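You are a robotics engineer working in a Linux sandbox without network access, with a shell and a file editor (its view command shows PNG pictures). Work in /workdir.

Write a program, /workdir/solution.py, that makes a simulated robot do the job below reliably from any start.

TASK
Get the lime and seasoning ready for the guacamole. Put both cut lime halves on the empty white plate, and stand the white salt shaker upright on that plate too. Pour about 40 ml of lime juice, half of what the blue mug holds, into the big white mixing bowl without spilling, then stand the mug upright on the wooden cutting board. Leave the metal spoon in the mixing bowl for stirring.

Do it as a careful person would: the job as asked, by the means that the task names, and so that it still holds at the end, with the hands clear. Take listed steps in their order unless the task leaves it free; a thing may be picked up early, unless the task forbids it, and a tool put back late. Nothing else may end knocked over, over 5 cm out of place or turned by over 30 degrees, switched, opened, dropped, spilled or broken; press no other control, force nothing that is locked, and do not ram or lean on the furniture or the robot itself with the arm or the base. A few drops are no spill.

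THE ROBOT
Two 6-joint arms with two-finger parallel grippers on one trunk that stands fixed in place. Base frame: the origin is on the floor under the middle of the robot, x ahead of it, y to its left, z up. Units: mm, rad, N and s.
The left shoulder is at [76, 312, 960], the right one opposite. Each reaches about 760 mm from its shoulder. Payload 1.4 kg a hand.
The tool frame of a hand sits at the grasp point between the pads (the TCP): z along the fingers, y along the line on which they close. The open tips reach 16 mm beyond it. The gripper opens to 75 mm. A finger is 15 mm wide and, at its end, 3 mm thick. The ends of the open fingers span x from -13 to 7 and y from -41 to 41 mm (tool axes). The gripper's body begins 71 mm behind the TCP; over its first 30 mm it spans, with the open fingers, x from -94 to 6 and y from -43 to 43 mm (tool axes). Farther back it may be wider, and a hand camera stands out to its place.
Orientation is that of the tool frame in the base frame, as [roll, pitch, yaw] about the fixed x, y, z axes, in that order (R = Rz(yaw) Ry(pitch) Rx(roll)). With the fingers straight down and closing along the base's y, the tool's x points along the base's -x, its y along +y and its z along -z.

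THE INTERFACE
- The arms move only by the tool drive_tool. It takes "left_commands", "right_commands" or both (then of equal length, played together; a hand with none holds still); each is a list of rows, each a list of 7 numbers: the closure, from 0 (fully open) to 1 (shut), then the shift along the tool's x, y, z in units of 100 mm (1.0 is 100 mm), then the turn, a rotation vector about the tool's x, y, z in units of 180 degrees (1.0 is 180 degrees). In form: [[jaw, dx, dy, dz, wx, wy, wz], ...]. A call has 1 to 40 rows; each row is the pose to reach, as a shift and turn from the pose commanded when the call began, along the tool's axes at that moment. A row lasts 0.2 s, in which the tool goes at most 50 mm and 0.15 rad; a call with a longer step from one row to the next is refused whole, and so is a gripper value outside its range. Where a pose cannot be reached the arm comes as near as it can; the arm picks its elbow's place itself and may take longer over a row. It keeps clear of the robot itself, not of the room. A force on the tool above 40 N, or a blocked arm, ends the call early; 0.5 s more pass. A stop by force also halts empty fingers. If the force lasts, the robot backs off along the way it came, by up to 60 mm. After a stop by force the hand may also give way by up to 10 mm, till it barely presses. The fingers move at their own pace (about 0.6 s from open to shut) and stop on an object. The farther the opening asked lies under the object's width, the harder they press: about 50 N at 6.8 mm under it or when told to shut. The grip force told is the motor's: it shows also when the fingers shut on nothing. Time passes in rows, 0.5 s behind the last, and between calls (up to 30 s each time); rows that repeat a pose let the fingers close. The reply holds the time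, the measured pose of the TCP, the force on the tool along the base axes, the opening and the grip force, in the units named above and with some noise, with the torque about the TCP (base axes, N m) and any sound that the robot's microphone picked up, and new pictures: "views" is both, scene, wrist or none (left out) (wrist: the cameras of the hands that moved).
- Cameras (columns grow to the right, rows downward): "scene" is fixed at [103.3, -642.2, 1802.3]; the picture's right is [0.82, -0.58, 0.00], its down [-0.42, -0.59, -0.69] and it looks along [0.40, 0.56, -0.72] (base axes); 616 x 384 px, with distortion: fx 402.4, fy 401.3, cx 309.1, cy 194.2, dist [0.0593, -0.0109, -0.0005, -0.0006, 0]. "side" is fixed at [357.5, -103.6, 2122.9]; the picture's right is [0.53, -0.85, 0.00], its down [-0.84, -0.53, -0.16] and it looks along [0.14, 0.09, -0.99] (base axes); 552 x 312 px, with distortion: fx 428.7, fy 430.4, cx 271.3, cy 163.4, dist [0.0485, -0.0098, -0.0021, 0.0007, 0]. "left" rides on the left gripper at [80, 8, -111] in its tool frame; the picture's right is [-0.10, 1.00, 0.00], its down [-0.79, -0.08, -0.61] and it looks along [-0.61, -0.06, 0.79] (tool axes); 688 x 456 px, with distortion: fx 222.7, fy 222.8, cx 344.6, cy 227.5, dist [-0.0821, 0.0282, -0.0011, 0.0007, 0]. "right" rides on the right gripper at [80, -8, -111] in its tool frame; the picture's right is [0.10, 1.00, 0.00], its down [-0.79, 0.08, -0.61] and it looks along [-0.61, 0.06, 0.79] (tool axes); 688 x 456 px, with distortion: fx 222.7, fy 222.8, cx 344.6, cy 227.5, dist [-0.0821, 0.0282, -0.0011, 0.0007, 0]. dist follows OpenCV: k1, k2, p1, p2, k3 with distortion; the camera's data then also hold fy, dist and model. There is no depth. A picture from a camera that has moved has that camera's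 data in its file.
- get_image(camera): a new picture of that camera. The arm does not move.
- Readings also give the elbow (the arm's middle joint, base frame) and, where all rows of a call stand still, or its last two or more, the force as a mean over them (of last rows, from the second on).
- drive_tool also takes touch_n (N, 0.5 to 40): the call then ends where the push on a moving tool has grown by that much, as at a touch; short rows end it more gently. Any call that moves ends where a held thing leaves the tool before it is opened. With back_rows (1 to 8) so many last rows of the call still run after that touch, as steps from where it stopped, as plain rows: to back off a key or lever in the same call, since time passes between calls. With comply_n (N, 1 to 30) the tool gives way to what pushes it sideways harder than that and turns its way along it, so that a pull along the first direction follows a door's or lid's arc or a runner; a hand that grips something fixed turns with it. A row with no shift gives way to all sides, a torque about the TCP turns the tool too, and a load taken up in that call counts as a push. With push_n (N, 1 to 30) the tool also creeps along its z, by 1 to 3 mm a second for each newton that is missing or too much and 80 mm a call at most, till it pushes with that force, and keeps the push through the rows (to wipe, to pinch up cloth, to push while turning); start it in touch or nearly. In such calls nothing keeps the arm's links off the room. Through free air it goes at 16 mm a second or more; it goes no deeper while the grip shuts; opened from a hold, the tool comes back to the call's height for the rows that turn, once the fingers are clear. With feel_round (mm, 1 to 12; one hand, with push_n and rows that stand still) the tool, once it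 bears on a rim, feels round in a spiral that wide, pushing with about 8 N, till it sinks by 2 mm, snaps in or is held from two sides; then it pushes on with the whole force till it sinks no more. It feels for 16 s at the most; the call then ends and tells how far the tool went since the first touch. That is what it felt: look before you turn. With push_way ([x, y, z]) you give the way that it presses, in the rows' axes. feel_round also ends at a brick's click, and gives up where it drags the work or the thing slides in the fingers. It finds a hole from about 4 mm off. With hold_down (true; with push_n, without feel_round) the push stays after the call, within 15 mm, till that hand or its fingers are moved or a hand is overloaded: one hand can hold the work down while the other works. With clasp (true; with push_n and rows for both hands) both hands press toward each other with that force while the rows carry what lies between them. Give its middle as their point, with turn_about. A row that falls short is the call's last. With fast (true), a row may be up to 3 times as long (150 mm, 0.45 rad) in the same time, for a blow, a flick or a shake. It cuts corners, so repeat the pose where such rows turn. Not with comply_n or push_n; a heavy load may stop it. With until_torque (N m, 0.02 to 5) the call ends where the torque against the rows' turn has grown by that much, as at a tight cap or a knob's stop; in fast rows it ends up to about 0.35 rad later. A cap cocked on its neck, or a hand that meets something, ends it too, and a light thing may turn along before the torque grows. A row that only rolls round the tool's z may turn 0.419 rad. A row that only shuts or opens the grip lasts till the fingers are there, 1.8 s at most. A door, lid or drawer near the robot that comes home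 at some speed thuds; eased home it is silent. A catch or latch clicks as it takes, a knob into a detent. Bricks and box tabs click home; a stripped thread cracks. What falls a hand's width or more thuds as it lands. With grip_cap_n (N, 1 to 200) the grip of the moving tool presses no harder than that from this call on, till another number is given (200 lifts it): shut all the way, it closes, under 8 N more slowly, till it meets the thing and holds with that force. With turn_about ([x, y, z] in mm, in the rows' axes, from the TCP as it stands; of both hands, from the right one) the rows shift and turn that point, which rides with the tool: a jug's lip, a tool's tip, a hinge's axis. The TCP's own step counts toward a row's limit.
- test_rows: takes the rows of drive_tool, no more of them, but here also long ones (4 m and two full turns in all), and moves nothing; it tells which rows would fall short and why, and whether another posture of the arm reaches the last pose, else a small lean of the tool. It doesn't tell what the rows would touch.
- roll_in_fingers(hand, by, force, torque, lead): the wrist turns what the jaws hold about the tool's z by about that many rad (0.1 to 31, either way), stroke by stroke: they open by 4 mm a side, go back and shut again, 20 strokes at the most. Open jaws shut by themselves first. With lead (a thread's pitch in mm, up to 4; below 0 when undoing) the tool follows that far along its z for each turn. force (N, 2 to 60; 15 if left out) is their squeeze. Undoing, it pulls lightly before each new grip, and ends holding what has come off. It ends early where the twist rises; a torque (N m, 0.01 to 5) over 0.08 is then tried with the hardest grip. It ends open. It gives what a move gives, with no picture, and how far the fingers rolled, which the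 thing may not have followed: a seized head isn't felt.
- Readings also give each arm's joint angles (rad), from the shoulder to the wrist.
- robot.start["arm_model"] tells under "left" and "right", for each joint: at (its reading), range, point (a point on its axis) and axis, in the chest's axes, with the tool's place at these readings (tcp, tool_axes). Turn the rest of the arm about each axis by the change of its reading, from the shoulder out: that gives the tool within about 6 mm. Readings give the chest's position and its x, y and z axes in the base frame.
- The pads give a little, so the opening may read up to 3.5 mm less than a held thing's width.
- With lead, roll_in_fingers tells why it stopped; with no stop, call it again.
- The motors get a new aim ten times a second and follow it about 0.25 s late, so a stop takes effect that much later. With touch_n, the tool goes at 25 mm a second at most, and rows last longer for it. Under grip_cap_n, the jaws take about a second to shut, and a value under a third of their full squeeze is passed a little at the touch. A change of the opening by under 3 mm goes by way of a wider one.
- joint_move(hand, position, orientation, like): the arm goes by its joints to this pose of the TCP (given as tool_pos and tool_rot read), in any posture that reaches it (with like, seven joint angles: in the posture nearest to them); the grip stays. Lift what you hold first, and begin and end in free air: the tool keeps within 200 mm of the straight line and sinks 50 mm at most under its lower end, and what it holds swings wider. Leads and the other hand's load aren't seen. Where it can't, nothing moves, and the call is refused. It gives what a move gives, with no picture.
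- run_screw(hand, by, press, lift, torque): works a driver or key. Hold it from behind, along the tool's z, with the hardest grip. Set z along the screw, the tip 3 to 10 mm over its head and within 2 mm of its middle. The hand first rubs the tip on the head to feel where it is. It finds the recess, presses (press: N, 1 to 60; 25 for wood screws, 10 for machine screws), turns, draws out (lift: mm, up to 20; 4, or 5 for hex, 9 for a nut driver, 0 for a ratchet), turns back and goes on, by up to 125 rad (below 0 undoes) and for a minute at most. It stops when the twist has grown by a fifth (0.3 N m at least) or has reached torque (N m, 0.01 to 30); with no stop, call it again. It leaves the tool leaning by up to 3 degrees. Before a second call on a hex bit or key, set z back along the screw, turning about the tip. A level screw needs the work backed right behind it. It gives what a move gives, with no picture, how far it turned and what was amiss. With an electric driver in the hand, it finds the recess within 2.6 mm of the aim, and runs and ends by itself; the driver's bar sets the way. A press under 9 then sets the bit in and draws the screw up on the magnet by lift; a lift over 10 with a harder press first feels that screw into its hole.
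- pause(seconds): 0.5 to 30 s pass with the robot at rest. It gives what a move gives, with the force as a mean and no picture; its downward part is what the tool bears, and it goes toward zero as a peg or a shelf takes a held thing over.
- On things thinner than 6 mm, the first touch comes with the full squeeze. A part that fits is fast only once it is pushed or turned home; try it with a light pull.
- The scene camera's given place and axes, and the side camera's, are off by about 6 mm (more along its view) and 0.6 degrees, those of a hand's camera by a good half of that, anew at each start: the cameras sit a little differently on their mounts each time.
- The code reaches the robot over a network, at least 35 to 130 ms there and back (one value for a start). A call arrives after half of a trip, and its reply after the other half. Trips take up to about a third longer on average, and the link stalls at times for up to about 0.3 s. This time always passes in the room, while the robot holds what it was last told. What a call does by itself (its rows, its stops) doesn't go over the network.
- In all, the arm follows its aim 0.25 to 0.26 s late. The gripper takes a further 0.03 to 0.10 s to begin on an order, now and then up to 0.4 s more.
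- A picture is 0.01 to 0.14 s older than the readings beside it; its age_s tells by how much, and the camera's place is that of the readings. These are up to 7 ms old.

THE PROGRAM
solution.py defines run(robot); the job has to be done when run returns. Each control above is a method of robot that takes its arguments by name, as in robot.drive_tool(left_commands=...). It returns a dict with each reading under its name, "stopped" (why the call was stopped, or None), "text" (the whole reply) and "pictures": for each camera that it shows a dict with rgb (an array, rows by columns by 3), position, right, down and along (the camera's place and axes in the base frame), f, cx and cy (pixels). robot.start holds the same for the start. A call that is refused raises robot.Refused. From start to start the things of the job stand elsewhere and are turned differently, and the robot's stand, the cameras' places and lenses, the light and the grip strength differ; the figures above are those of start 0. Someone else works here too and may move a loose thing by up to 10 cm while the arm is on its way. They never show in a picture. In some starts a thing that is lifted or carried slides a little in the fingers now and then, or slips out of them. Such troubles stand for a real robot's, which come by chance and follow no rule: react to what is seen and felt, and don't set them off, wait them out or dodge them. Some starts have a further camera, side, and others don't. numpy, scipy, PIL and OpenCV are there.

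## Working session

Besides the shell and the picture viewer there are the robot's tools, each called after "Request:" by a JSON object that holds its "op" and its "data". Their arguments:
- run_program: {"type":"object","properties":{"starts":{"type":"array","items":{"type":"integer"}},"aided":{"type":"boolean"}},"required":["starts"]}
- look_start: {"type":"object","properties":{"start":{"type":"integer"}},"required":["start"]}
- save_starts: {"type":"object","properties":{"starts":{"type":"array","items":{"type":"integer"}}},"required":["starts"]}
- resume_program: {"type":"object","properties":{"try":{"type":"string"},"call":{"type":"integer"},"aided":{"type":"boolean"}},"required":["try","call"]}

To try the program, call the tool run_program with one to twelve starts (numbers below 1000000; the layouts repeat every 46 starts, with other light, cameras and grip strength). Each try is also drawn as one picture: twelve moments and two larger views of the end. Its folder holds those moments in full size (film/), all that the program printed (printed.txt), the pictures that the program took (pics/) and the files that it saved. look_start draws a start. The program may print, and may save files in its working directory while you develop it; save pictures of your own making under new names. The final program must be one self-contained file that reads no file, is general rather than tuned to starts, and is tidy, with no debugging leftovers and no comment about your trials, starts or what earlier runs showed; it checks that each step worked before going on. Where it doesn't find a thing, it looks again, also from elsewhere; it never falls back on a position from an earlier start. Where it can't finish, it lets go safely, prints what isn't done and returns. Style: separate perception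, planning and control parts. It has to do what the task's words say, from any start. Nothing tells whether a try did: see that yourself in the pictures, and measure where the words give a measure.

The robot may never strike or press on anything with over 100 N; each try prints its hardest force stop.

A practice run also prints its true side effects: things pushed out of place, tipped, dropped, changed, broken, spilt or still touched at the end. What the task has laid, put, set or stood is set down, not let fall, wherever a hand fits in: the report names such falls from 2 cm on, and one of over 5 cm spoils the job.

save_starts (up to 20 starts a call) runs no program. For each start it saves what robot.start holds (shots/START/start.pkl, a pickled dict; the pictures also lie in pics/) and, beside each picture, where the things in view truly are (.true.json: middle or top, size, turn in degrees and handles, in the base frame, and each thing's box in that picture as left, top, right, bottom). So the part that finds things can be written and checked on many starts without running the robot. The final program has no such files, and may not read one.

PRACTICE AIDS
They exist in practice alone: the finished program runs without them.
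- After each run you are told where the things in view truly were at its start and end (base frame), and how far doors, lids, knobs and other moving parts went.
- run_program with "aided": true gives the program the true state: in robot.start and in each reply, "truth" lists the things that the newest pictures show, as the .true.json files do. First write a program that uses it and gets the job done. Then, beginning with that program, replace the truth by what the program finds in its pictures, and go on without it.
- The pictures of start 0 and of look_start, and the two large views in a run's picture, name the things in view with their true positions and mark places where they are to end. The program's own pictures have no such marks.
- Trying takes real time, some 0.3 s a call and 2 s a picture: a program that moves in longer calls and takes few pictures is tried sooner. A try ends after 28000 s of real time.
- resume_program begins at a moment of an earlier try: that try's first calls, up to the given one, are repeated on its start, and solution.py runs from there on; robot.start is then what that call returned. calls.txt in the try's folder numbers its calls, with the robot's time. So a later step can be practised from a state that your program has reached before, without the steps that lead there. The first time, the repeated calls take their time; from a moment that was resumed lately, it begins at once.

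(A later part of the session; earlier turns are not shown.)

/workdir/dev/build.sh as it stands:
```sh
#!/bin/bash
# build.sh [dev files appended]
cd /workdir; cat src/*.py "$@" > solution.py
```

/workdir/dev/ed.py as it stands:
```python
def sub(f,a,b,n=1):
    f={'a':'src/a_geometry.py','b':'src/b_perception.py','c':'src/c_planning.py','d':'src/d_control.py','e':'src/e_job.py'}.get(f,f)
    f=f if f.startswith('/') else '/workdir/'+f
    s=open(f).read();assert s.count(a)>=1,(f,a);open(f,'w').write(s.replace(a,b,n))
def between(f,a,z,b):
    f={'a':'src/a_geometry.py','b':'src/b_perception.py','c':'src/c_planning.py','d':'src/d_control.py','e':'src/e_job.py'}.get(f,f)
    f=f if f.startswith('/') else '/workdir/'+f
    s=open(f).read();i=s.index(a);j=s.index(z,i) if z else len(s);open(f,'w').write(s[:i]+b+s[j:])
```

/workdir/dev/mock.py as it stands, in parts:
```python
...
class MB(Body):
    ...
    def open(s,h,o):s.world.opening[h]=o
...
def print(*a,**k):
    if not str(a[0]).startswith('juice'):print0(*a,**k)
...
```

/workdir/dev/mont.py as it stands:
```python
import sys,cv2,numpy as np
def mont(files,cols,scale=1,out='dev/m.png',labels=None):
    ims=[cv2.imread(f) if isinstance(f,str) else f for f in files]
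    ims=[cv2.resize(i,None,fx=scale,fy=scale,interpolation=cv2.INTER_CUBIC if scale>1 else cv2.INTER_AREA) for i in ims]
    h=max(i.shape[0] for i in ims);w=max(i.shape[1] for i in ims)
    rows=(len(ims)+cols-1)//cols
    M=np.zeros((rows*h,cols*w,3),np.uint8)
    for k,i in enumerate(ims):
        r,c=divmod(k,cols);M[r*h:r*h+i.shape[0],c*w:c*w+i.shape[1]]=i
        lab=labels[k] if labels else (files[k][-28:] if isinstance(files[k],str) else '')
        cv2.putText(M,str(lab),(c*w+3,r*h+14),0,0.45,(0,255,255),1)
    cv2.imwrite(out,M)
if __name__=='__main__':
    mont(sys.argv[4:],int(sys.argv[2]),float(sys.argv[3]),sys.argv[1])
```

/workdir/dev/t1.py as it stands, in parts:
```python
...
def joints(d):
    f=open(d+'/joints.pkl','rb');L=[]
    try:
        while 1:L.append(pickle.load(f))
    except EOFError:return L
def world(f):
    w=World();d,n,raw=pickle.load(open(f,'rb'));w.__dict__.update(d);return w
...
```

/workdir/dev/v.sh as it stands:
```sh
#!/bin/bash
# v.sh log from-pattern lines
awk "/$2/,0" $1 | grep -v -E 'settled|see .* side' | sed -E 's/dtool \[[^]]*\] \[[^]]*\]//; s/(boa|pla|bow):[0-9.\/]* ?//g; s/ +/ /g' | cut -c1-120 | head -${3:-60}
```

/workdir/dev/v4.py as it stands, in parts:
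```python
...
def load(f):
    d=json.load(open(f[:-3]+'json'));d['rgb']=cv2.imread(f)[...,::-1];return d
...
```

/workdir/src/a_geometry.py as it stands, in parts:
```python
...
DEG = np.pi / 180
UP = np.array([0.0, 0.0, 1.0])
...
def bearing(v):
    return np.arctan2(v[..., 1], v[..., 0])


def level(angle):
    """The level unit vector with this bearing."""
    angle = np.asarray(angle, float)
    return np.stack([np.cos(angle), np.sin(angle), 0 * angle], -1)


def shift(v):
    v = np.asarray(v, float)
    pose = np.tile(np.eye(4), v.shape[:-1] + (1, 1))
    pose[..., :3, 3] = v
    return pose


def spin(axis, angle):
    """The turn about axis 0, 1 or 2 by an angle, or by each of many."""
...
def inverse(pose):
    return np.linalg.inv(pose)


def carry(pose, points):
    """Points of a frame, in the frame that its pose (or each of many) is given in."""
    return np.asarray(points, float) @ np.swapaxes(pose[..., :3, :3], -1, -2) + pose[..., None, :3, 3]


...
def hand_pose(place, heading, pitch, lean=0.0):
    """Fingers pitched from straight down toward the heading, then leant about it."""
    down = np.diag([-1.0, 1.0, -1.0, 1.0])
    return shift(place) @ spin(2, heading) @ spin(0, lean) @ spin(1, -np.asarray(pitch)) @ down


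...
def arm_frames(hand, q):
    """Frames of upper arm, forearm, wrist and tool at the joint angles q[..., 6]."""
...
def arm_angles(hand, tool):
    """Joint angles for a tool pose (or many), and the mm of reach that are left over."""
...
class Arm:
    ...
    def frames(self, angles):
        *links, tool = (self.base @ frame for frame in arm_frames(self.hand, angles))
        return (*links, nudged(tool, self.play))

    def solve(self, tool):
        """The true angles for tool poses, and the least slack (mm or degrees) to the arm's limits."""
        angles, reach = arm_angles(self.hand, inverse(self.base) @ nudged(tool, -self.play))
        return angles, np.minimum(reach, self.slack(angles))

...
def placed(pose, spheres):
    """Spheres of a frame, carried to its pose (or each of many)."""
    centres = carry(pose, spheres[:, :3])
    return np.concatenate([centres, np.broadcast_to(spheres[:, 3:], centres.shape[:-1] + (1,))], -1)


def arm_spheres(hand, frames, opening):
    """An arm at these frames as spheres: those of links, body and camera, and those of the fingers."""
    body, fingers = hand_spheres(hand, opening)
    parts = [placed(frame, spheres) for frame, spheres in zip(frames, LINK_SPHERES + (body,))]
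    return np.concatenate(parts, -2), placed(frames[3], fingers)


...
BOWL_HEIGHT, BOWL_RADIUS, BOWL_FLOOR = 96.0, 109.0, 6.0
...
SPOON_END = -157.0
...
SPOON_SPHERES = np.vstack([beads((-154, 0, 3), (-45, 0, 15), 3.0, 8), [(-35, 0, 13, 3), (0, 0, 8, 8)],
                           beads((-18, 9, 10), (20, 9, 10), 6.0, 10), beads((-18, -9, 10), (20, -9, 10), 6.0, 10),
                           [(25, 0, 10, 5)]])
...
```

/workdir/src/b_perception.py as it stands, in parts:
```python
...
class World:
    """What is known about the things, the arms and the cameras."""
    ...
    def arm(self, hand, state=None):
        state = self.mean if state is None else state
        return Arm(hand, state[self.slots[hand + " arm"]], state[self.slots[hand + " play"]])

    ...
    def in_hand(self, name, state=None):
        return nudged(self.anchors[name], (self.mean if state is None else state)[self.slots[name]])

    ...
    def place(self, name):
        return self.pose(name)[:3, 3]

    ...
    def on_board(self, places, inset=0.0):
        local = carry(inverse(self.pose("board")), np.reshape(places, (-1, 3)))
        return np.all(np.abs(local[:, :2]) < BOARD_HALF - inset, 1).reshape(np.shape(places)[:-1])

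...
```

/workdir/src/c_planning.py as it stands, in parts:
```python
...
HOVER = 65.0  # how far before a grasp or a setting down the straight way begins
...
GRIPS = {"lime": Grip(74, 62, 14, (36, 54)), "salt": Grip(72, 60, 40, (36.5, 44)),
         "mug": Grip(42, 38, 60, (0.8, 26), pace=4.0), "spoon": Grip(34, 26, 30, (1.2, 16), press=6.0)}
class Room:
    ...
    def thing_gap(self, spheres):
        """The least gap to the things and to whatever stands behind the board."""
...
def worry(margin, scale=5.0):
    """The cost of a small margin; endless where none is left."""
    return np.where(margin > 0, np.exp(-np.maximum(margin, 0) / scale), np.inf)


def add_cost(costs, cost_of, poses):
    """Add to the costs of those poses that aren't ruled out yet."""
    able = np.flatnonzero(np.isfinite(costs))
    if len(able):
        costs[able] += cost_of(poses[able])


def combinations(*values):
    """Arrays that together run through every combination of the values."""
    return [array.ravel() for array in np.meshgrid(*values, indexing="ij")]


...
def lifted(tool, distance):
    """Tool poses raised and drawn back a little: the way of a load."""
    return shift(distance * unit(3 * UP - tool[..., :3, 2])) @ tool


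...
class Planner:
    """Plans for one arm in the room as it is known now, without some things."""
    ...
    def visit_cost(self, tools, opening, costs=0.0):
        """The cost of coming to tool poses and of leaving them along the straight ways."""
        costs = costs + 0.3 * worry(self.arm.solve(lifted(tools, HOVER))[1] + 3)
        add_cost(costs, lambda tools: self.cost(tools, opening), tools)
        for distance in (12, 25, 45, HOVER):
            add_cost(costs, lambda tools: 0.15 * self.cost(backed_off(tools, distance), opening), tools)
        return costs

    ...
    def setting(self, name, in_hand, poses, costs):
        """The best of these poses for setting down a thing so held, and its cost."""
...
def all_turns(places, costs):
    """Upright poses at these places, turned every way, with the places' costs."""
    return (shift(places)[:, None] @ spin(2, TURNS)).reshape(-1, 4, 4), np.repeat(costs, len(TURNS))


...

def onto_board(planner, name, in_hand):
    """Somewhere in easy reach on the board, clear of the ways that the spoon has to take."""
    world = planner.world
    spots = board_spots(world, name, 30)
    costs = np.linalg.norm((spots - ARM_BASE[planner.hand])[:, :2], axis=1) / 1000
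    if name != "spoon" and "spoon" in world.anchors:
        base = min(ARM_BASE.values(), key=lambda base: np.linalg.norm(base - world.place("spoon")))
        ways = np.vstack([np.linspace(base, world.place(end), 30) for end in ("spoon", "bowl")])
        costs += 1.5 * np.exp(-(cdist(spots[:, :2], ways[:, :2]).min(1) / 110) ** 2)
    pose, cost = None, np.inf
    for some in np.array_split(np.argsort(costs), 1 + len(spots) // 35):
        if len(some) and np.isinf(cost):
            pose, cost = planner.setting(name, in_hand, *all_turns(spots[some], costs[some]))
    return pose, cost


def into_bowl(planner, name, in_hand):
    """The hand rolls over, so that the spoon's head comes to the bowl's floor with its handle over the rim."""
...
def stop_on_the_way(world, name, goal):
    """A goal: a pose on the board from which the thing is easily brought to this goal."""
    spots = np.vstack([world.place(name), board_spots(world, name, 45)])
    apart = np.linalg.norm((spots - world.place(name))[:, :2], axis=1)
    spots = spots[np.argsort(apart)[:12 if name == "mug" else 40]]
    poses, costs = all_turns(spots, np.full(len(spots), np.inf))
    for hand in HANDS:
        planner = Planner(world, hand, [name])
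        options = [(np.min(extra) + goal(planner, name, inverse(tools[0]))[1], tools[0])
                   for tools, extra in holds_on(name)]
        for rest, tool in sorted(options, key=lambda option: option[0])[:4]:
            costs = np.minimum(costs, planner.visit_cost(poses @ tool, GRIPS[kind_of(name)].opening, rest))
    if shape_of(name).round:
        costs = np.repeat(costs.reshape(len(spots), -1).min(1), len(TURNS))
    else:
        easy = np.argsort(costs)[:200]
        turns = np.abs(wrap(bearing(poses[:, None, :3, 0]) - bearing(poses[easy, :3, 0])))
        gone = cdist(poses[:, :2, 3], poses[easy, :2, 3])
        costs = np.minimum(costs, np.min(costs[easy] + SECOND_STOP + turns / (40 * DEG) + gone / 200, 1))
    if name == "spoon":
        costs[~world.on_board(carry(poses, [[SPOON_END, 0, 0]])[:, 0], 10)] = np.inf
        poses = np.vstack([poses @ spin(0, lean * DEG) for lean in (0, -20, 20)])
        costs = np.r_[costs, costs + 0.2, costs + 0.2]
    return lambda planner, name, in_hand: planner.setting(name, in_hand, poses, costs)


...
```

```bash
cd /workdir && cat > dev/t6.py <<'E'
exec(open('/workdir/dev/lib.py').read())
f=open(sys.argv[1]+'/joints.pkl','rb');a,b=int(sys.argv[2]),int(sys.argv[3])
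while 1:
    try:c,h,poses,read,q,load,F=pickle.load(f)
    except EOFError:break
    if a<=c<=b and len(poses):
        q=np.array(q)[[0,1,3,4,5,6]]
        qa,reach=arm_angles(h,poses)
        print(c,h[0],'q',np.round(q/DEG,1),'aim',np.round(qa[-1]/DEG,1),'reach',np.round(reach[[0,len(reach)//2,-1]],1),'min',round(reach.min(),1))
E
python dev/t6.py runs/037_start280 124 133;  python dev/t6.py runs/037_start280 155 162; cat dev/t5.py
```

```text
125 l q [ 21.4  56.   42.8  -5.   85.  -14.3] aim [ 21.7  56.6  42.7  -5.   85.3 -14.1] reach [36.1 19.7 16.4] min 16.4
126 l q [ 21.5  56.7  44.   -4.8  85.1 -14.5] aim [ 21.7  57.7  43.9  -4.6  85.4 -14.4] reach [16.6 17.7 17.7] min 16.6
128 l q [ 21.6  65.6  25.3  -0.7  85.2 -14.1] aim [ 22.   69.3  24.    2.7  85.8 -14.1] reach [15.5  4.8  2.1] min 2.1
129 l q [ 21.9  68.5  24.5   3.8  86.  -14.7] aim [ 22.2  70.4  23.5   5.5  86.  -14.6] reach [2.2 2.7 1.8] min 1.8
130 l q [ 21.7  68.7  24.2   3.9  85.8 -14.7] aim [ 21.6  70.4  23.2   4.3  84.9 -14.2] reach [1.8 1.7 1.7] min 1.7
131 l q [ 21.9  69.1  23.5   3.6  85.3 -14.6] aim [ 21.9  69.2  24.6   3.2  84.5 -13.9] reach [2.  2.3 2.3] min 2.0
132 l q [ 21.9  68.9  23.8   3.5  84.7 -14. ] aim [ 21.9  69.2  24.6   3.2  84.5 -13.9] reach [2.3 2.3 2.3] min 2.3
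133 l q [ 21.9  68.9  23.8   3.4  84.7 -14.1] aim [ 21.9  69.2  24.6   3.2  84.5 -13.9] reach [2.3 2.3 2.3] min 2.3
155 l q [20.9 57.5 43.2 -7.3 89.8 -1.6] aim [20.9 58.7 42.4 -5.9 89.9 -1.6] reach [36. 19. 16.] min 16.0
156 l q [21.2 58.1 41.9 -5.9 89.7 -1.7] aim [21.5 59.2 41.4 -4.9 89.3 -1.9] reach [15.8 15.  15. ] min 15.0
158 l q [21.  69.  17.6  0.4 89.6 -1.5] aim [21.1 73.4 17.2  5.1 89.8 -1.5] reach [12.6  2.8  0.2] min 0.2
159 l q [21.3 80.8  5.8 12.5 90.1 -1.8] aim [21.5 74.1 16.4  6.7 90.1 -1.9] reach [0.4 0.8 0.1] min 0.1
160 l q [21.  72.2 13.4  5.8 89.5 -1.7] aim [20.9 72.6 16.9  5.8 89.1 -1.5] reach [0.4 0.7 0.2] min 0.2
161 l q [21.  68.4 19.6  0.4 89.7 -1.6] aim [21.2 71.9 21.1  3.1 89.9 -1.3] reach [0.3 0.9 1.1] min 0.3
162 l q [21.1 67.1 19.2 -2.8 89.9 -1.5] aim [21.2 71.9 21.1  3.1 89.9 -1.3] reach [1.1 1.1 1.1] min 1.1
exec(open('/workdir/dev/mock.py').read().split("if __name__")[0])
for n in (4,11,33,38,8):
  for dx in (0,-6):
    j=MJ(n);w=j.world
    for k,o in zip(LIMES,([43,0,6],[-20,38,6])):w.put(k,shift(w.place('plate')+o),1.)
    for h in HANDS:w.mean[w.slots[h+' arm'][6]]=dx
    try:
        m=plan_move(w,'salt',onto_plate);ih=inverse(m.tool)@w.pose('salt');pl=Planner(w,m.hand);a,s=pl.arm.solve(m.tool)
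        top=carry(ih,[[0,0,84]])[0]
        print(n,dx,f'{m.cost:.2f}',desc(m.hand,m.tool),'stop' if m.goal is not onto_plate else '','axis at',top,'slack',round(s,1),'q',a/DEG,'gap',round(pl.room.gap(arm_spheres(m.hand,pl.arm.frames(a),72)[0]),1))
    except Trouble as e:print(n,dx,e)
```

View /workdir/runs/037_start280/film.png

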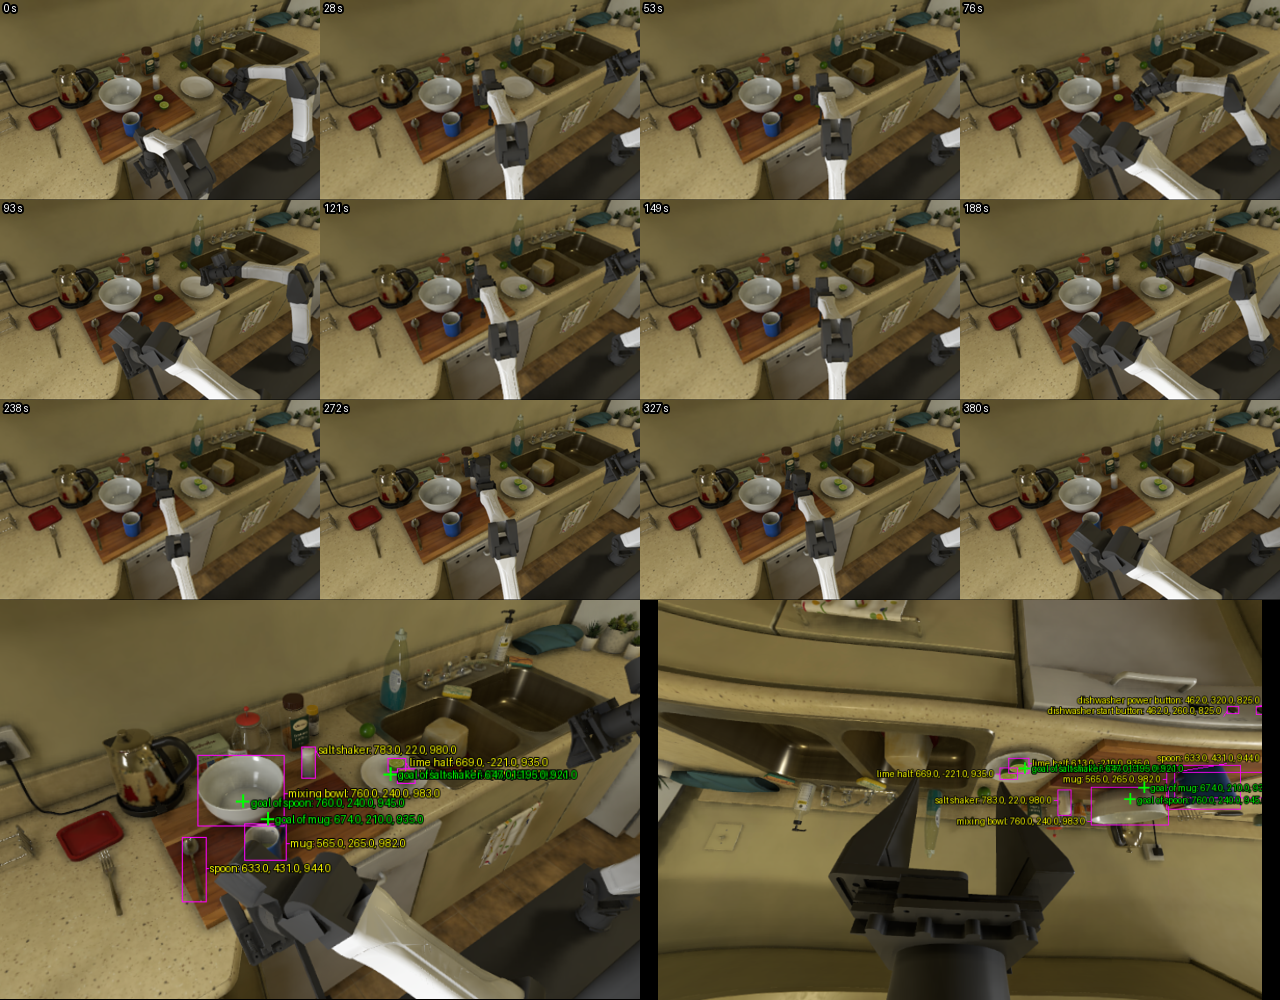

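```bash
cd /workdir && cat dev/resume.py; cat > dev/x1.py <<'E'


def run(robot):
    np.set_printoptions(precision=1, suppress=True, linewidth=200)
    def rd(r):
        p = shift(r['left_tool_pos']); p[:3, :3] = Rotation.from_euler('xyz', r['left_tool_rot']).as_matrix(); return p
    def qq(r): return np.array(r['left_joint angles'])[[0, 1, 3, 4, 5, 6]] / DEG
    aim = rd(robot.start)
    def go(qs, label):
        nonlocal aim
        poses = arm_frames('left', np.array(qs) * DEG)[3]
        st = inverse(aim) @ poses
        rows = np.c_[np.zeros(len(st)), st[:, :3, 3] / 100, Rotation.from_matrix(st[:, :3, :3]).as_rotvec() / np.pi]
        r = robot.drive_tool(left_commands=rows.tolist()); aim = poses[-1]
        if r['stopped']: print('STOP', r['stopped'][:60]); aim = rd(r)
        out = [r] + [robot.pause(seconds=0.5) for _ in range(3)]
        print(label, 'reach', round(float(arm_angles('left', aim)[1]), 1), ' | '.join(f"{(qq(x) - qs[-1])[1:4]} dz {rd(x)[2, 3] - aim[2, 3]:.0f}" for x in out), out[-1]['left_force'])
    q = qq(robot.start)
    def to(q1, n, label):
        nonlocal q
        go(list(np.linspace(q, q1, n + 1)[1:]) + [q1], label); q = np.array(q1, float)
    to([21, 50, 44, -4, 90, 0], 12, 'start')
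    for bend, n in ((36, 4), (30, 4), (26, 4), (23, 4), (20, 4), (17, 4), (44, 8), (24, 3), (44, 8), (24, 12)):
        d = (44 - bend) / 2
        to([21, 50 + d, bend, -4 + d, 90, 0], n, f'elbow {bend} rows {n}')
E
dev/build.sh dev/x1.py; sed -n 120,126p runs/037_start280/calls.txt | cut -c1-100
```

```text
class _Resumed:
    def __init__(s, r):
        s.r = r; s.Refused = r.Refused; s.start = dict(r.start); s.start['pictures'] = {}
        for c in ('scene', 'side', 'left', 'right'):
            try: s.start['pictures'][c] = r.get_image(camera=c)['pictures'][c]
            except Exception: pass
    def __getattr__(s, n): return getattr(s.r, n)
_run1 = run
def run(robot): _run1(_Resumed(robot))
120 221.8 s drive_tool
121 223.0 s drive_tool
122 224.4 s drive_tool
123 224.6 s get_image
124 224.7 s get_image
125 228.3 s drive_tool
126 230.1 s drive_tool
```

Request:
{"op": "resume_program", "data": {"try": "037_start280", "call": 120}}

```text
start 280: the program ran to its end; ended at 279 s after 44 calls; force stops 1, the hardest at 40 N; side effects: none; picture: runs/038_start280/film.png
truly, at the start (base frame, mm): lime half middle [668.0, 66.0, 948.0], turned -180.0 degrees; side plate top [647.0, -195.0, 921.0], turned -91.0 degrees; lime half middle [604.0, 72.0, 948.0], turned -140.0 degrees; salt shaker middle [771.0, 16.0, 980.0], turned 96.0 degrees; mug middle [565.0, 265.0, 982.0], turned -69.0 degrees; mixing bowl middle [760.0, 240.0, 983.0], turned 180.0 degrees; cutting board top [674.0, 210.0, 935.0], turned 180.0 degrees; spoon middle [633.0, 431.0, 944.0], turned -11.0 degrees; dishwasher power button middle [462.0, 320.0, 825.0], slid to -0.0 (shut 0.0, open 2.0); dishwasher start button middle [462.0, 260.0, 825.0], slid to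 -0.0 (shut 0.0, open 2.0); side plate middle [647.0, -195.0, 925.0], turned -91.0 degrees; cutting board middle [674.0, 210.0, 925.0], turned -179.0 degrees
truly, at the end (base frame, mm): lime half middle [668.0, -221.0, 935.0], turned 157.0 degrees; side plate top [647.0, -195.0, 921.0], turned -91.0 degrees; lime half middle [609.0, -211.0, 935.0], turned -151.0 degrees; salt shaker middle [771.0, 16.0, 980.0], turned 96.0 degrees; mug middle [565.0, 265.0, 982.0], turned -69.0 degrees; mixing bowl middle [760.0, 240.0, 983.0], turned 180.0 degrees; cutting board top [674.0, 210.0, 935.0], turned -180.0 degrees; spoon middle [633.0, 431.0, 944.0], turned -11.0 degrees; lid middle [954.0, -32.0, 1080.0], turned -92.0 degrees; coffee jar middle [954.0, -32.0, 1001.0], turned -92.0 degrees; honey bottle middle [920.0, 178.0, 981.0], turned 55.0 degrees; cutting board middle [674.0, 210.0, 925.0], turned -179.0 degrees; teapot lid middle [1006.0, 102.0, 1007.0], turned -180.0 degrees; lid middle [980.0, -115.0, 1009.0], turned -100.0 degrees; lid middle [920.0, 178.0, 925.0], turned 55.0 degrees; glass teapot middle [1013.0, 85.0, 972.0], turned -68.0 degrees
truly, parts that move: dishwasher power button slides from 0 (shut) to 2 (open) mm: -0 at the start, -0 to -0 on the way, -0 at the end; dishwasher start button slides from 0 (shut) to 2 (open) mm: -0 at the start, -0 to -0 on the way, -0 at the end
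start reach 17.9 [ 0.5 -1.3  0.3] dz 4 | [ 0.5 -1.3  0.3] dz 4 | [ 0.5 -1.3  0.3] dz 4 | [ 0.5 -1.4  0.3] dz 4 [-9.2, 2.1, -2.5]
elbow 36 rows 4 reach 9.7 [ 0.4 -1.1 -0.2] dz 5 | [ 0.4 -1.1 -0.2] dz 5 | [ 0.4 -1.1 -0.2] dz 5 | [ 0.4 -1.1 -0.2] dz 5 [-9.6, 3.6, -3.6]
elbow 30 rows 4 reach 5.2 [ 0.9 -2.3  0.4] dz 6 | [ 0.9 -2.3  0.4] dz 7 | [ 0.9 -2.4  0.4] dz 7 | [ 0.9 -2.4  0.4] dz 7 [-7.4, 3.1, -2.4]
elbow 26 rows 4 reach 2.9 [ 1.1 -2.   1.1] dz -2 | [ 1.2 -1.9  1.1] dz -4 | [ 1.2 -2.   1.1] dz -4 | [ 1.3 -2.   1.1] dz -4 [-17.5, 6.2, -6.0]
STOP stopped in row 4 (left hand): the force on the tool passed i
elbow 23 rows 4 reach 2.0 [2.9 1.1 1. ] dz 0 | [2.1 1.1 0.5] dz 12 | [2.1 1.1 0.5] dz 12 | [2.1 1.1 0.5] dz 12 [10.6, -3.6, 1.1]
elbow 20 rows 4 reach 0.8 [-4.8  4.2 -3.2] dz 37 | [-4.8  4.2 -3.2] dz 37 | [-4.8  4.2 -3.2] dz 37 | [-4.8  4.2 -3.2] dz 38 [-8.2, 2.7, -2.3]
elbow 17 rows 4 reach 0.2 [-5.1  6.7 -3.7] dz 23 | [-4.9  6.3 -3.5] dz 23 | [-4.9  6.3 -3.5] dz 23 | [-4.9  6.3 -3.5] dz 23 [-10.0, 4.1, -3.5]
elbow 44 rows 8 reach 17.9 [-1.6 -0.5 -0.8] dz 27 | [-1.7  0.2 -1. ] dz 23 | [-1.7  0.3 -1. ] dz 23 | [-1.7  0.3 -1. ] dz 23 [9.3, -3.5, 3.0]
elbow 24 rows 3 reach 2.1 [-4.3  3.9 -2.7] dz 31 | [-4.2  3.2 -2.6] dz 36 | [-4.2  3.2 -2.6] dz 37 | [-4.2  3.1 -2.6] dz 37 [-9.3, 4.1, -2.7]
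elbow 44 rows 8 reach 17.9 [-1.4  0.2 -0.6] dz 18 | [-1.4  0.2 -0.6] dz 18 | [-1.4  0.3 -0.6] dz 18 | [-1.4  0.3 -0.6] dz 18 [7.6, -4.1, 1.7]
elbow 24 rows 12 reach 2.1 [-4.3  3.4 -3. ] dz 37 | [-4.3  3.4 -2.9] dz 37 | [-4.3  3.3 -2.9] dz 37 | [-4.3  3.3 -2.9] dz 37 [-10.4, 4.2, -4.3]
```

```bash
cd /workdir && cat dev/mock.py; cat > dev/t7.py <<'E'
exec(open('/workdir/dev/lib.py').read())
def load(f):
    w=World();w.__dict__.update(pickle.load(open(f,'rb'))[0]);return w
for n in (234,238,240):
    w=load(f'/workdir/runs/037_start333/w{n}.pkl');pl=Planner(w,'right');ih=w.in_hand('spoon')
    floor = w.place("bowl") + BOWL_FLOOR * UP
    heading, pitch, roll, along = combinations(pl.heading(floor) + np.arange(-45, 46, 15) * DEG, np.arange(30, 94, 7) * DEG,np.arange(-135, 136, 9) * DEG, (-40, -25, -10, 5))
    poses = hand_pose([0, 0, 0], heading, pitch) @ spin(2, roll) @ ih
    slope = np.arcsin(-poses[:, 2, 0])
    poses[:, :3, 3] = floor + along[:, None] * level(bearing(poses[:, :3, 0]))
    spheres = placed(poses, SPOON_SPHERES)
    poses[:, 2, 3] += floor[2] - (spheres[..., 2] - spheres[..., 3]).min(1)
    ok=np.abs(slope-46*DEG)<14*DEG
    gap=pl.room.thing_gap(placed(poses, SPOON_SPHERES[SPOON_SPHERES[:, 0] < -60]))
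    tools=poses@inverse(ih);ang,sl=pl.arm.solve(tools);hv=pl.arm.solve(lifted(tools,HOVER))[1]
    body,fing=arm_spheres('right',pl.arm.frames(ang),26);bg=pl.room.gap(body);fg=pl.room.thing_gap(fing)
    print(n,floor,'grip at',inverse(ih)[:3,3],ok.sum(),(ok&(gap>0)).sum(),(ok&(gap>0)&(sl>.5)).sum(),(ok&(gap>0)&(sl>.5)&(hv>-3)).sum(),(ok&(gap>0)&(sl>.5)&(bg>0)).sum(),(ok&(gap>0)&(sl>.5)&(bg>0)&(fg>0)).sum(),into_bowl(pl,'spoon',ih)[1])
    for i in np.flatnonzero(ok&(gap>0)&(sl>.5)&(bg>-4)&(fg>-4))[:14]:print('  ',np.r_[heading[i]-pl.heading(floor),pitch[i],roll[i],slope[i]]/DEG,along[i],np.r_[gap[i],sl[i],hv[i],bg[i],fg[i]])
E
export OMP_NUM_THREADS=1 OPENBLAS_NUM_THREADS=1; python dev/t7.py
```

```text
exec(open('/workdir/dev/lib.py').read())
import traceback,os
MOUNT={h:inverse(rpose(start(0),h))@camera_pose(start(0)['pictures'][h]) for h in HANDS}
def desc(h,t):
    z=t[:3,2];return f"{h[0]} p{np.arccos(-z[2])/DEG:.0f} h{wrap(bearing(t[:3,1])-np.pi/2-bearing(t[:3,3]-ARM_BASE[h]))/DEG:.0f}"
N=[0];LAST=[0];_pm=plan_move
def plan_move(*a):
    LAST[0]=_pm(*a);return LAST[0]
class MB(Body):
    def __init__(s,w):
        s.world=w;w.mounts=MOUNT
        for h in HANDS:w.note_arm(h,PARKED[h],75.)
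        s.weight=dict.fromkeys(HANDS,0.);s.cameras=['scene'];w.scene_eye=np.array(start(N[0])['pictures']['scene']['position'])
    def follow(s,h,path,pace,keep_bias=False):s.world.note_arm(h,s.world.arm(h).read_pose(path[-1]),s.world.opening[h])
    def weigh(s,h):pass
    def correct_aim(s,h):pass
    def wait(s,t):pass
    def picture(s,c):pass
    def settle(s,*a):pass
    def open(s,h,o):s.world.opening[h]=o
    def squeeze(s,h,f):s.world.opening[h]={14:48,40:40,60:13,30:11,8:13}[f] if not s.world.load_of(h) else 11;return s.world.opening[h]
class MJ(Job):
    def __init__(s,n):
        Job.__init__.__globals__['Body']=lambda r,w:MB(w)
        N[0]=n;Job.__init__(s,None);s.out=[];s.views=[None]*3
        for h in HANDS:s.world.mean[s.world.slots[h+' arm'][3]]=float(os.environ.get('OFF',0))*DEG;s.world.note_arm(h,s.world.arm(h).read_pose(s.world.arm(h).solve(PARKED[h])[0]),75.)
        for k,p in truth(n).items():s.world.put(k,p,1.)
    def look(s,*a,**k):return True
    def take(s,n,h):
        m=LAST[0];s.out.append(f"{n[:3]}{'' if m.goal.__name__!='<lambda>' else '*'} {m.cost:.1f} {desc(m.hand,m.tool)}");Job.take(s,n,h)
    def pour_out(s,p):
        h=s.world.holders['mug'];t=p.pose(75*DEG)@inverse(s.world.in_hand('mug'));pl=Planner(s.world,h);s.out[-1]+=f" POUR sw{pl.arm.solve(t)[0][4]/DEG-90:.0f} droop{np.log(pl.droop_cost(t[None],'mug',s.world.in_hand('mug'))[0])*1.2+13.5:.1f} cam{wrap(p.way-bearing(s.world.scene_eye-p.lip))/DEG:.0f}"
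    def lower(s,n,*a):
        p=Job.lower(s,n,*a);h=s.world.holders[n];s.out[-1]+=' > '+desc(h,s.world.tool(h))+(f' s{np.arcsin(-p[2,0])/DEG:.0f} roll{s.world.angles(h)[5]/DEG:.0f}' if n=='spoon' else '');return p
World.spoon_in_bowl=lambda w,v:1.
print0=print
def print(*a,**k):
    if not str(a[0]).startswith('juice'):print0(*a,**k)
World.juice=lambda w,v:(40. ,1.)
if __name__=='__main__':
  for n in eval(sys.argv[1]):
    j=MJ(n);w=j.world;t0=time.process_time()
    steps=[(lambda k=k:j.put_on_plate(k)) for k in sorted(LIMES,key=lambda k:w.place(k)[0])+['salt']]+[j.pour,j.stand_mug,j.lay_spoon,lambda:[j.park(h) for h in HANDS]]
    if len(sys.argv)>2:
        for k,o in zip(LIMES+('salt',),([43,0,6],[-20,38,6],[-10,-20,6])):
            if not (k=='salt' and sys.argv[2]=='salt'):w.put(k,shift(w.place('plate')+o),1.)
        steps={'mug':steps[3:],'salt':steps[2:3],'pour':steps[3:5]}[sys.argv[2]]
    for st in steps:
        try:st()
        except Trouble as e:
            j.out.append('!!'+str(e)+' @'+'/'.join(f.name for f in traceback.extract_tb(e.__traceback__)[1:]))
            for h in HANDS:
                if w.load_of(h):w.forget(w.load_of(h))
                w.note_arm(h,PARKED[h],75.)
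    print(n,f'{time.process_time()-t0:.0f}s',' | '.join(j.out),flush=True)
234 [752.2  41.7 941.1] grip at [-112.4   -1.6   17.8] 1736 1197 29 22 26 4 3.2495301788742323
   [ -30.    65.  -135.    56.6] -40 [14.6  2.5 -8.6 45.   9.2]
   [ -30.    65.  -126.    50.5] -40 [ 7.1  9.7 -5.1 45.   5.8]
   [ -15.    58.  -117.    48.3] -40 [  4.8   2.4 -13.5  30.6   3.9]
   [ -15.    65.  -126.    50.5] -10 [30.   0.5 -0.2 39.5  1.6]
   [ -15.    65.  -117.    44.2] -10 [18.4  9.3  2.8 34.4 -3.7]
   [ -15.    65.  -117.    44.2] 5 [28.6  1.7 -8.8 29.8 -3.2]
   [   0.    65.  -117.    44.2] 5 [28.6  0.6  0.1 29.8 -3.2]
238 [752.2  41.7 941.1] grip at [-112.9   -1.9   18.7] 1792 1239 28 20 25 3 inf
   [ -30.    65.  -135.    56.4] -40 [14.5  2.3 -8.7 45.   9.6]
   [ -30.    65.  -126.    50.3] -40 [ 6.9  9.6 -5.2 45.   6.3]
   [ -15.   58. -117.   48.] -40 [  4.2   2.  -13.9  30.6   4.4]
   [ -15.   65. -117.   44.] -10 [17.8  9.2  2.7 34.  -3.6]
   [ -15.   65. -117.   44.] 5 [28.   1.6 -8.8 30.3 -3.4]
240 [752.6  40.3 941.1] grip at [-113.    -1.8   18.5] 1764 1218 28 19 25 3 inf
   [ -30.    65.  -135.    56.4] -40 [14.4  2.  -7.2 45.   9.7]
   [ -30.    65.  -126.    50.3] -40 [ 6.8 10.6 -3.6 45.   6.4]
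   [ -15.    58.  -117.    48.1] -40 [  4.3   3.3 -12.6  30.2   4.5]
   [ -15.   65. -117.   44.] -10 [17.8  8.9  3.9 33.2 -3.6]
   [ -15.   65. -117.   44.] 5 [28.   2.9 -7.5 30.3 -3.4]
```

```bash
cd /workdir && cat > dev/t7.py <<'E'
exec(open('/workdir/dev/lib.py').read())
def load(f):
    w=World();w.__dict__.update(pickle.load(open(f,'rb'))[0]);return w
def ib(planner, name, in_hand, dh, dp, dr, al, band=14):
    floor = planner.world.place("bowl") + BOWL_FLOOR * UP
    heading, pitch, roll = combinations(planner.heading(floor) + np.arange(-45, 46, dh) * DEG, np.arange(30, 94, dp) * DEG, np.arange(-135, 136, dr) * DEG)
    poses = hand_pose([0, 0, 0], heading, pitch) @ spin(2, roll) @ in_hand
    slope = np.arcsin(-poses[:, 2, 0])
    keep, along = combinations(np.flatnonzero(np.abs(slope - 46 * DEG) < band * DEG), al)
    poses, slope = poses[keep], slope[keep]
    poses[:, :3, 3] = floor + along[:, None] * level(bearing(poses[:, :3, 0]))
    spheres = placed(poses, SPOON_SPHERES[SPOON_SPHERES[:, 0] > -20])
    poses[:, 2, 3] += floor[2] - (spheres[..., 2] - spheres[..., 3]).min(1)
    def leaning(poses):
        gap = planner.room.thing_gap(placed(poses, SPOON_SPHERES[SPOON_SPHERES[:, 0] < -60]))
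        return worry(gap, 3.0) + gap / 50
    costs = np.where(planner.arm.solve(poses @ inverse(in_hand))[1] > 0.5, ((slope - 46 * DEG) / (25 * DEG)) ** 2, np.inf)
    add_cost(costs, leaning, poses)
    costs = planner.visit_cost(poses @ inverse(in_hand), GRIPS[name].release, costs)
    i=costs.argmin()
    return round(costs.min(),2),int(np.isfinite(costs).sum()),np.r_[heading[keep[i]]-planner.heading(floor),pitch[keep[i]],roll[keep[i]],slope[i]]/DEG,along[i]
for n in (234,238):
    w=load(f'/workdir/runs/037_start333/w{n}.pkl');pl=Planner(w,'right');ih=w.in_hand('spoon')
    for a in ((15,7,9,(-40,-25,-10,5)),(15,7,4.5,(-40,-25,-10,5)),(7.5,4,4.5,(-40,-25,-10,5)),(7.5,4,4.5,(-40,-30,-20,-10,0,10)),(7.5,4,4.5,(-40,-25,-10,5,20,35),22)):
        t=time.process_time();print(n,a,ib(pl,'spoon',ih,*a),f'{time.process_time()-t:.2f}s')
E
export OMP_NUM_THREADS=1 OPENBLAS_NUM_THREADS=1; python dev/t7.py; grep -h "^PLAN spoon" runs/0{2[5-9],3[07]}*/log.txt | awk '{print $5,$6}' | sort -n | tr '\n' ';'
```

```text
234 (15, 7, 9, (-40, -25, -10, 5)) (np.float64(3.25), 1, array([ -15. ,   65. , -126. ,   50.5]), np.int64(-10)) 0.05s
234 (15, 7, 4.5, (-40, -25, -10, 5)) (np.float64(1.88), 3, array([ -15. ,   65. , -121.5,   47.4]), np.int64(-40)) 0.07s
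234 (7.5, 4, 4.5, (-40, -25, -10, 5)) (np.float64(1.13), 19, array([ -30. ,   66. , -126. ,   49.9]), np.int64(-40)) 0.17s
234 (7.5, 4, 4.5, (-40, -30, -20, -10, 0, 10)) (np.float64(1.13), 24, array([ -30. ,   66. , -126. ,   49.9]), np.int64(-40)) 0.19s
234 (7.5, 4, 4.5, (-40, -25, -10, 5, 20, 35), 22) (np.float64(1.13), 19, array([ -30. ,   66. , -126. ,   49.9]), np.int64(-40)) 0.29s
238 (15, 7, 9, (-40, -25, -10, 5)) (np.float64(inf), 0, array([ -45. ,   30. , -126. ,   59.9]), np.int64(-40)) 0.03s
238 (15, 7, 4.5, (-40, -25, -10, 5)) (np.float64(1.92), 2, array([ -15. ,   65. , -121.5,   47.2]), np.int64(-40)) 0.07s
238 (7.5, 4, 4.5, (-40, -25, -10, 5)) (np.float64(1.11), 19, array([ -30. ,   66. , -126. ,   49.7]), np.int64(-40)) 0.14s
238 (7.5, 4, 4.5, (-40, -30, -20, -10, 0, 10)) (np.float64(1.11), 23, array([ -30. ,   66. , -126. ,   49.7]), np.int64(-40)) 0.18s
238 (7.5, 4, 4.5, (-40, -25, -10, 5, 20, 35), 22) (np.float64(1.11), 19, array([ -30. ,   66. , -126. ,   49.7]), np.int64(-40)) 0.26s
0.70 ;0.72 ;0.73 ;0.79 ;0.80 ;0.82 ;0.86 ;0.86 ;0.86 ;0.87 ;0.90 ;0.97 ;0.97 ;1.01 ;1.08 ;1.14 ;1.14 stop;1.14 stop;1.15 ;1.15 ;1.15 ;1.16 ;1.17 stop;1.18 stop;1.27 stop;1.28 stop;1.52 stop;1.57 ;1.60 ;1.76 stop;1.81 stop;2.02 stop;4.16 stop;
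```

```bash
cd /workdir && grep -h "^PLAN salt" runs/037*/log.txt runs/030*/log.txt | awk '{print $3,$5,$6}' | tr '\n' ';'; cd dev && python - <<'E'
from ed import *
between('c','    heading, pitch, roll, along = combinations(\n        planner.heading(floor)','    def leaning(poses):','''    heading, pitch, roll = combinations(planner.heading(floor) + np.arange(-45, 46, 7.5) * DEG,
                                        np.arange(30, 94, 4) * DEG, np.arange(-135, 136, 4.5) * DEG)
    poses = hand_pose([0, 0, 0], heading, pitch) @ spin(2, roll) @ in_hand
    askew = np.arcsin(-poses[:, 2, 0]) - 46 * DEG
    index, along = combinations(np.flatnonzero(np.abs(askew) < 14 * DEG), (-40, -25, -10, 5))
    poses = poses[index]
    poses[:, :3, 3] = floor + along[:, None] * level(bearing(poses[:, :3, 0]))
    head = placed(poses, SPOON_SPHERES[SPOON_SPHERES[:, 0] > -20])
    poses[:, 2, 3] += floor[2] - (head[..., 2] - head[..., 3]).min(1)
    tools = poses @ inverse(in_hand)

''')
E
grep -n "def leaning" -A 12 /workdir/src/c_planning.py; cat ed.py
```

```text
left 2.60 stop;left 4.18 stop;left 4.15 stop;left 4.32 stop;left 4.58 stop;right 2.47 stop;right 0.71 ;right 1.62 ;right 4.29 stop;right 0.52 ;right 0.55 ;right 0.24 ;right 1.48 ;right 0.99 ;right 0.56 ;right 3.70 stop;right 3.73 stop;right 0.59 ;right 0.40 ;299:    def leaning(poses):
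300-        gap = planner.room.thing_gap(placed(poses, SPOON_SPHERES[SPOON_SPHERES[:, 0] < -60]))
301-        return worry(gap, 3.0) + gap / 50
302-
303-    costs = np.where(np.abs(slope - 46 * DEG) < 14 * DEG, ((slope - 46 * DEG) / (25 * DEG)) ** 2, np.inf)
304-    add_cost(costs, leaning, poses)
305-    costs = planner.visit_cost(poses @ inverse(in_hand), GRIPS[name].release, costs)
306-    return poses[costs.argmin()], costs.min()
307-
308-
309-@dataclass
310-class Pour:
311-    """Ways of tilting the mug sideways about its lip; each field may hold many."""
def sub(f,a,b,n=1):
    f={'a':'src/a_geometry.py','b':'src/b_perception.py','c':'src/c_planning.py','d':'src/d_control.py','e':'src/e_job.py'}.get(f,f)
    f=f if f.startswith('/') else '/workdir/'+f
    s=open(f).read();assert s.count(a)>=1,(f,a);open(f,'w').write(s.replace(a,b,n))
def between(f,a,z,b):
    f={'a':'src/a_geometry.py','b':'src/b_perception.py','c':'src/c_planning.py','d':'src/d_control.py','e':'src/e_job.py'}.get(f,f)
    f=f if f.startswith('/') else '/workdir/'+f
    s=open(f).read();i=s.index(a);j=s.index(z,i) if z else len(s);open(f,'w').write(s[:i]+b+s[j:])
```

```bash
cd /workdir && cd dev && python - <<'E'
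from ed import *
sub('c','''    costs = np.where(np.abs(slope - 46 * DEG) < 14 * DEG, ((slope - 46 * DEG) / (25 * DEG)) ** 2, np.inf)
    add_cost(costs, leaning, poses)
    costs = planner.visit_cost(poses @ inverse(in_hand), GRIPS[name].release, costs)
''','''    costs = np.where(planner.arm.solve(tools)[1] > 0, (askew[index] / (25 * DEG)) ** 2, np.inf)
    add_cost(costs, leaning, poses)
    costs = planner.visit_cost(tools, GRIPS[name].release, costs)
''')
sub('c','''def onto_board(planner''','''def overhangs(world, name, poses):
    """The cost of a spoon's handle that reaches over the board's edge at these poses."""
    ends = carry(poses, [[SPOON_END if name == "spoon" else 0, 0, 0]])[:, 0]
    return np.where(world.on_board(ends, 10), 0.0, np.inf)


def onto_board(planner''')
sub('c','''            pose, cost = planner.setting(name, in_hand, *all_turns(spots[some], costs[some]))
''','''            poses, extra = all_turns(spots[some], costs[some])
            pose, cost = planner.setting(name, in_hand, poses, extra + overhangs(world, name, poses))
''')
sub('c','''        costs[~world.on_board(carry(poses, [[SPOON_END, 0, 0]])[:, 0], 10)] = np.inf
''','''        costs += overhangs(world, name, poses)
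''')
E
cd ..; for s in 333 309; do dev/v.sh runs/037_start$s/log.txt '^PLAN salt' 28 | grep -v "see.*scene"; done
```

```text
PLAN salt right cost 4.29 stop
PARK left cpu 28
 call 54 t=94.7 r rows 2 at [ 658.5 -372.4 991.4] p51 lead [-3.2 -0.9 7.2] F [-0.6, 1.1, -0.3] w 71.7 g 0.0 
 call 55 t=97.2 r rows 9 at [ 733.1 -170.4 1060.8] p82 lead [ 1.8 0. -9.1] F [-0.3, -0.5, 2.1] w 71.7 g 0.0 
 see 56 right sal:0.92/0.53
 call 58 t=100.6 r rows 6 at [ 767.8 -164.9 1040.2] p83 lead [ 0.9 -0.1 -7.3] F [-8.4, -1.3, -0.4] w 71.7 g 0.2 
 call 59 t=101.8 r rows 3 at [ 767.7 -166.6 1037.3] p82 lead [ 1.4 -0.6 -8.8] F [-7.5, -1.5, -0.5] w 71.7 g 0.0 
 see 60 right sal:1.00/0.88
 call 61 t=104.1 r rows 5 at [ 785.8 -164.4 1024.9] p82 lead [ 1.4 -1.7 -13.1] F [-3.6, 1.4, 1.6] w 71.7 g 0.1 
 call 62 t=105.4 r rows 4 at [ 786.2 -164.4 1019.8] p82 lead [ 0.9 -1.8 -14.6] F [-3.2, 0.2, 2.1] w 71.7 g 0.0 
 call 63 t=106.6 r rows 3 at [ 785.9 -163.7 1020.8] p82 lead [ 1. -2.5 -17.2] F [-0.5, 0.0, 1.8] w 71.7 g 0.1 
 call 64 t=107.9 r rows 3 at [ 785.6 -164.7 1019.5] p81 lead [ 0.2 -3.8 -19. ] F [3.8, 0.5, 1.9] w 71.7 g 0.0 
TAKE salt right cpu 31
 call 65 t=110.1 r rows 3 at [ 785.3 -165. 1018.3] p81 lead [ 0.5 -3.5 -17.8] F [-3.1, -0.7, 1.4] w 38.9 g 36.6 {'grip_c
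 call 66 t=112.9 r rows 11 at [ 762.6 -169.1 1079. ] p81 lead [ 1.3 -1.1 27. ] F [-2.2, 0.2, -2.7] w 38.9 g 36.3 
 see 67 right sal:0.87/0.93
 held salt foot [ 775. -167. 993.8] tilt 1.3 moved [ 0.6 -0.7 -2. ] [0.1 0.6 0.1]
SET_DOWN salt cpu 31
 call 68 t=117.1 r rows 14 at [ 538. -166.3 1073.8] p81 lead [ 0.1 2.4 19.6] F [4.7, 0.9, -1.2] w 38.9 g 35.9 
 see 69 right mug:0.35/1.00 sal:0.73/0.86
 held salt foot [ 549.8 -163.2 990.5] tilt 0.9 moved [ 0.5 -0.9 -2.6] [ 0.1 0.4 -0. ]
 held salt foot [ 549.9 -163.2 990.5] tilt 0.9 moved [ 0.5 -0.9 -2.6] [ 0.1 0.4 -0. ]
 call 71 t=121.3 r rows 6 at [ 550.2 -162.4 1041.4] p82 lead [3.1 2.8 8.4] F [-0.8, -1.7, 0.6] w 38.9 g 36.2 
 call 72 t=122.5 r rows 3 at [ 552.8 -163. 1036.8] p82 lead [3.2 0.6 8.9] F [0.5, 0.2, 0.4] w 38.9 g 36.0 
 see 73 right mug:0.39/0.96 sec:0.22/0.14 sal:0.70/0.74
 held salt foot [ 564.7 -159.8 954.2] tilt 1.2 moved [-0. -1.1 -3.3] [ 0.2 1.6 -0.2]
PLAN salt right cost 2.47 stop
PARK left cpu 32
 call 56 t=98.6 r rows 2 at [ 628.3 -437.8 994.7] p48 lead [-0.8 -1.5 10.1] F [-0.4, 0.1, -2.1] w 72.6 g 0.1 
 call 57 t=100.0 r rows 4 at [ 629.1 -437.9 1027.9] p48 lead [-0.7 -1.2 -5. ] F [-7.6, 3.0, -3.3] w 72.6 g 0.0 
 call 58 t=102.8 r rows 11 at [ 746.2 -177.3 1060. ] p80 lead [-0.3 -0.9 4.1] F [2.8, 0.5, 0.6] w 72.6 g 0.0 
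 see 59 right sal:0.83/0.93
 call 61 t=106.4 r rows 6 at [ 778.5 -172.6 1043.4] p81 lead [ 1.1 -0.3 -7.8] F [1.4, 0.3, 0.5] w 72.6 g 0.1 
 call 62 t=107.7 r rows 4 at [ 779. -172.3 1035.3] p80 lead [ 0.1 0.4 -10.4] F [1.3, 0.7, 1.5] w 72.6 g 0.1 
 see 63 right sal:1.00/0.81
 call 64 t=109.7 r rows 4 at [ 796.2 -170.1 1020.9] p80 lead [ 1.4 0.3 -6.8] F [-8.0, -1.2, -0.6] w 72.6 g 0.2 
TAKE salt right cpu 35
 call 65 t=112.0 r rows 3 at [ 796.8 -169.9 1018.6] p80 lead [ 0.9 0.1 -4.5] F [-3.0, -0.1, 0.1] w 39.0 g 34.2 {'grip_ca
 call 66 t=114.4 r rows 9 at [ 778.4 -171.9 1074. ] p79 lead [-1.9 0.2 32.6] F [-0.9, 0.2, -3.3] w 39.0 g 33.7 
 see 67 right sal:0.85/0.86
 held salt foot [ 786.5 -169.8 989.5] tilt 1.7 moved [ 0.1 -0. -0.9] [-0.2 1. 0.1]
SET_DOWN salt cpu 35
 call 68 t=117.0 r rows 5 at [ 779.8 -170.6 1099.8] p89 lead [-2.5 0.4 31.6] F [9.6, 1.5, 2.8] w 39.0 g 34.5 
 call 69 t=120.8 r rows 16 at [ 504.1 -165. 1114. ] p82 lead [ 0.8 1.1 15.2] F [3.7, 0.5, -0.1] w 39.0 g 34.4 
 call 70 t=122.1 r rows 4 at [ 503.8 -165. 1081.5] p81 lead [ 4.1 1.5 10. ] F [-0.2, -0.2, 0.5] w 39.0 g 33.9 
 see 71 right mug:0.42/0.66 sal:0.67/0.88
 held salt foot [ 514.2 -161.9 999.6] tilt 0.6 moved [ 0.1 -0.2 -1.1] [-0.2 0.9 0.1]
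 held salt foot [ 514.1 -161.9 999.6] tilt 0.6 moved [ 0.1 -0.2 -1.1] [-0.2 0.9 0.1]
 call 73 t=126.2 r rows 7 at [ 518.3 -163.5 1038.7] p81 lead [ 4.1 -0.9 8.5] F [0.2, 0.5, 0.6] w 39.0 g 34.3 
 see 74 right mug:0.57/1.00 sal:0.69/0.70
 held salt foot [ 527.3 -160.8 955.4] tilt 3.4 moved [ 0.5 -0.2 -0.7] [-0.3 4.3 0.4]
 call 75 t=129.2 r rows 7 at [ 517. -160.7 1017.3] p85 lead [2.9 2.8 7.8] F [-0.3, -0.3, 0.0] w 39.0 g 34.2 
```

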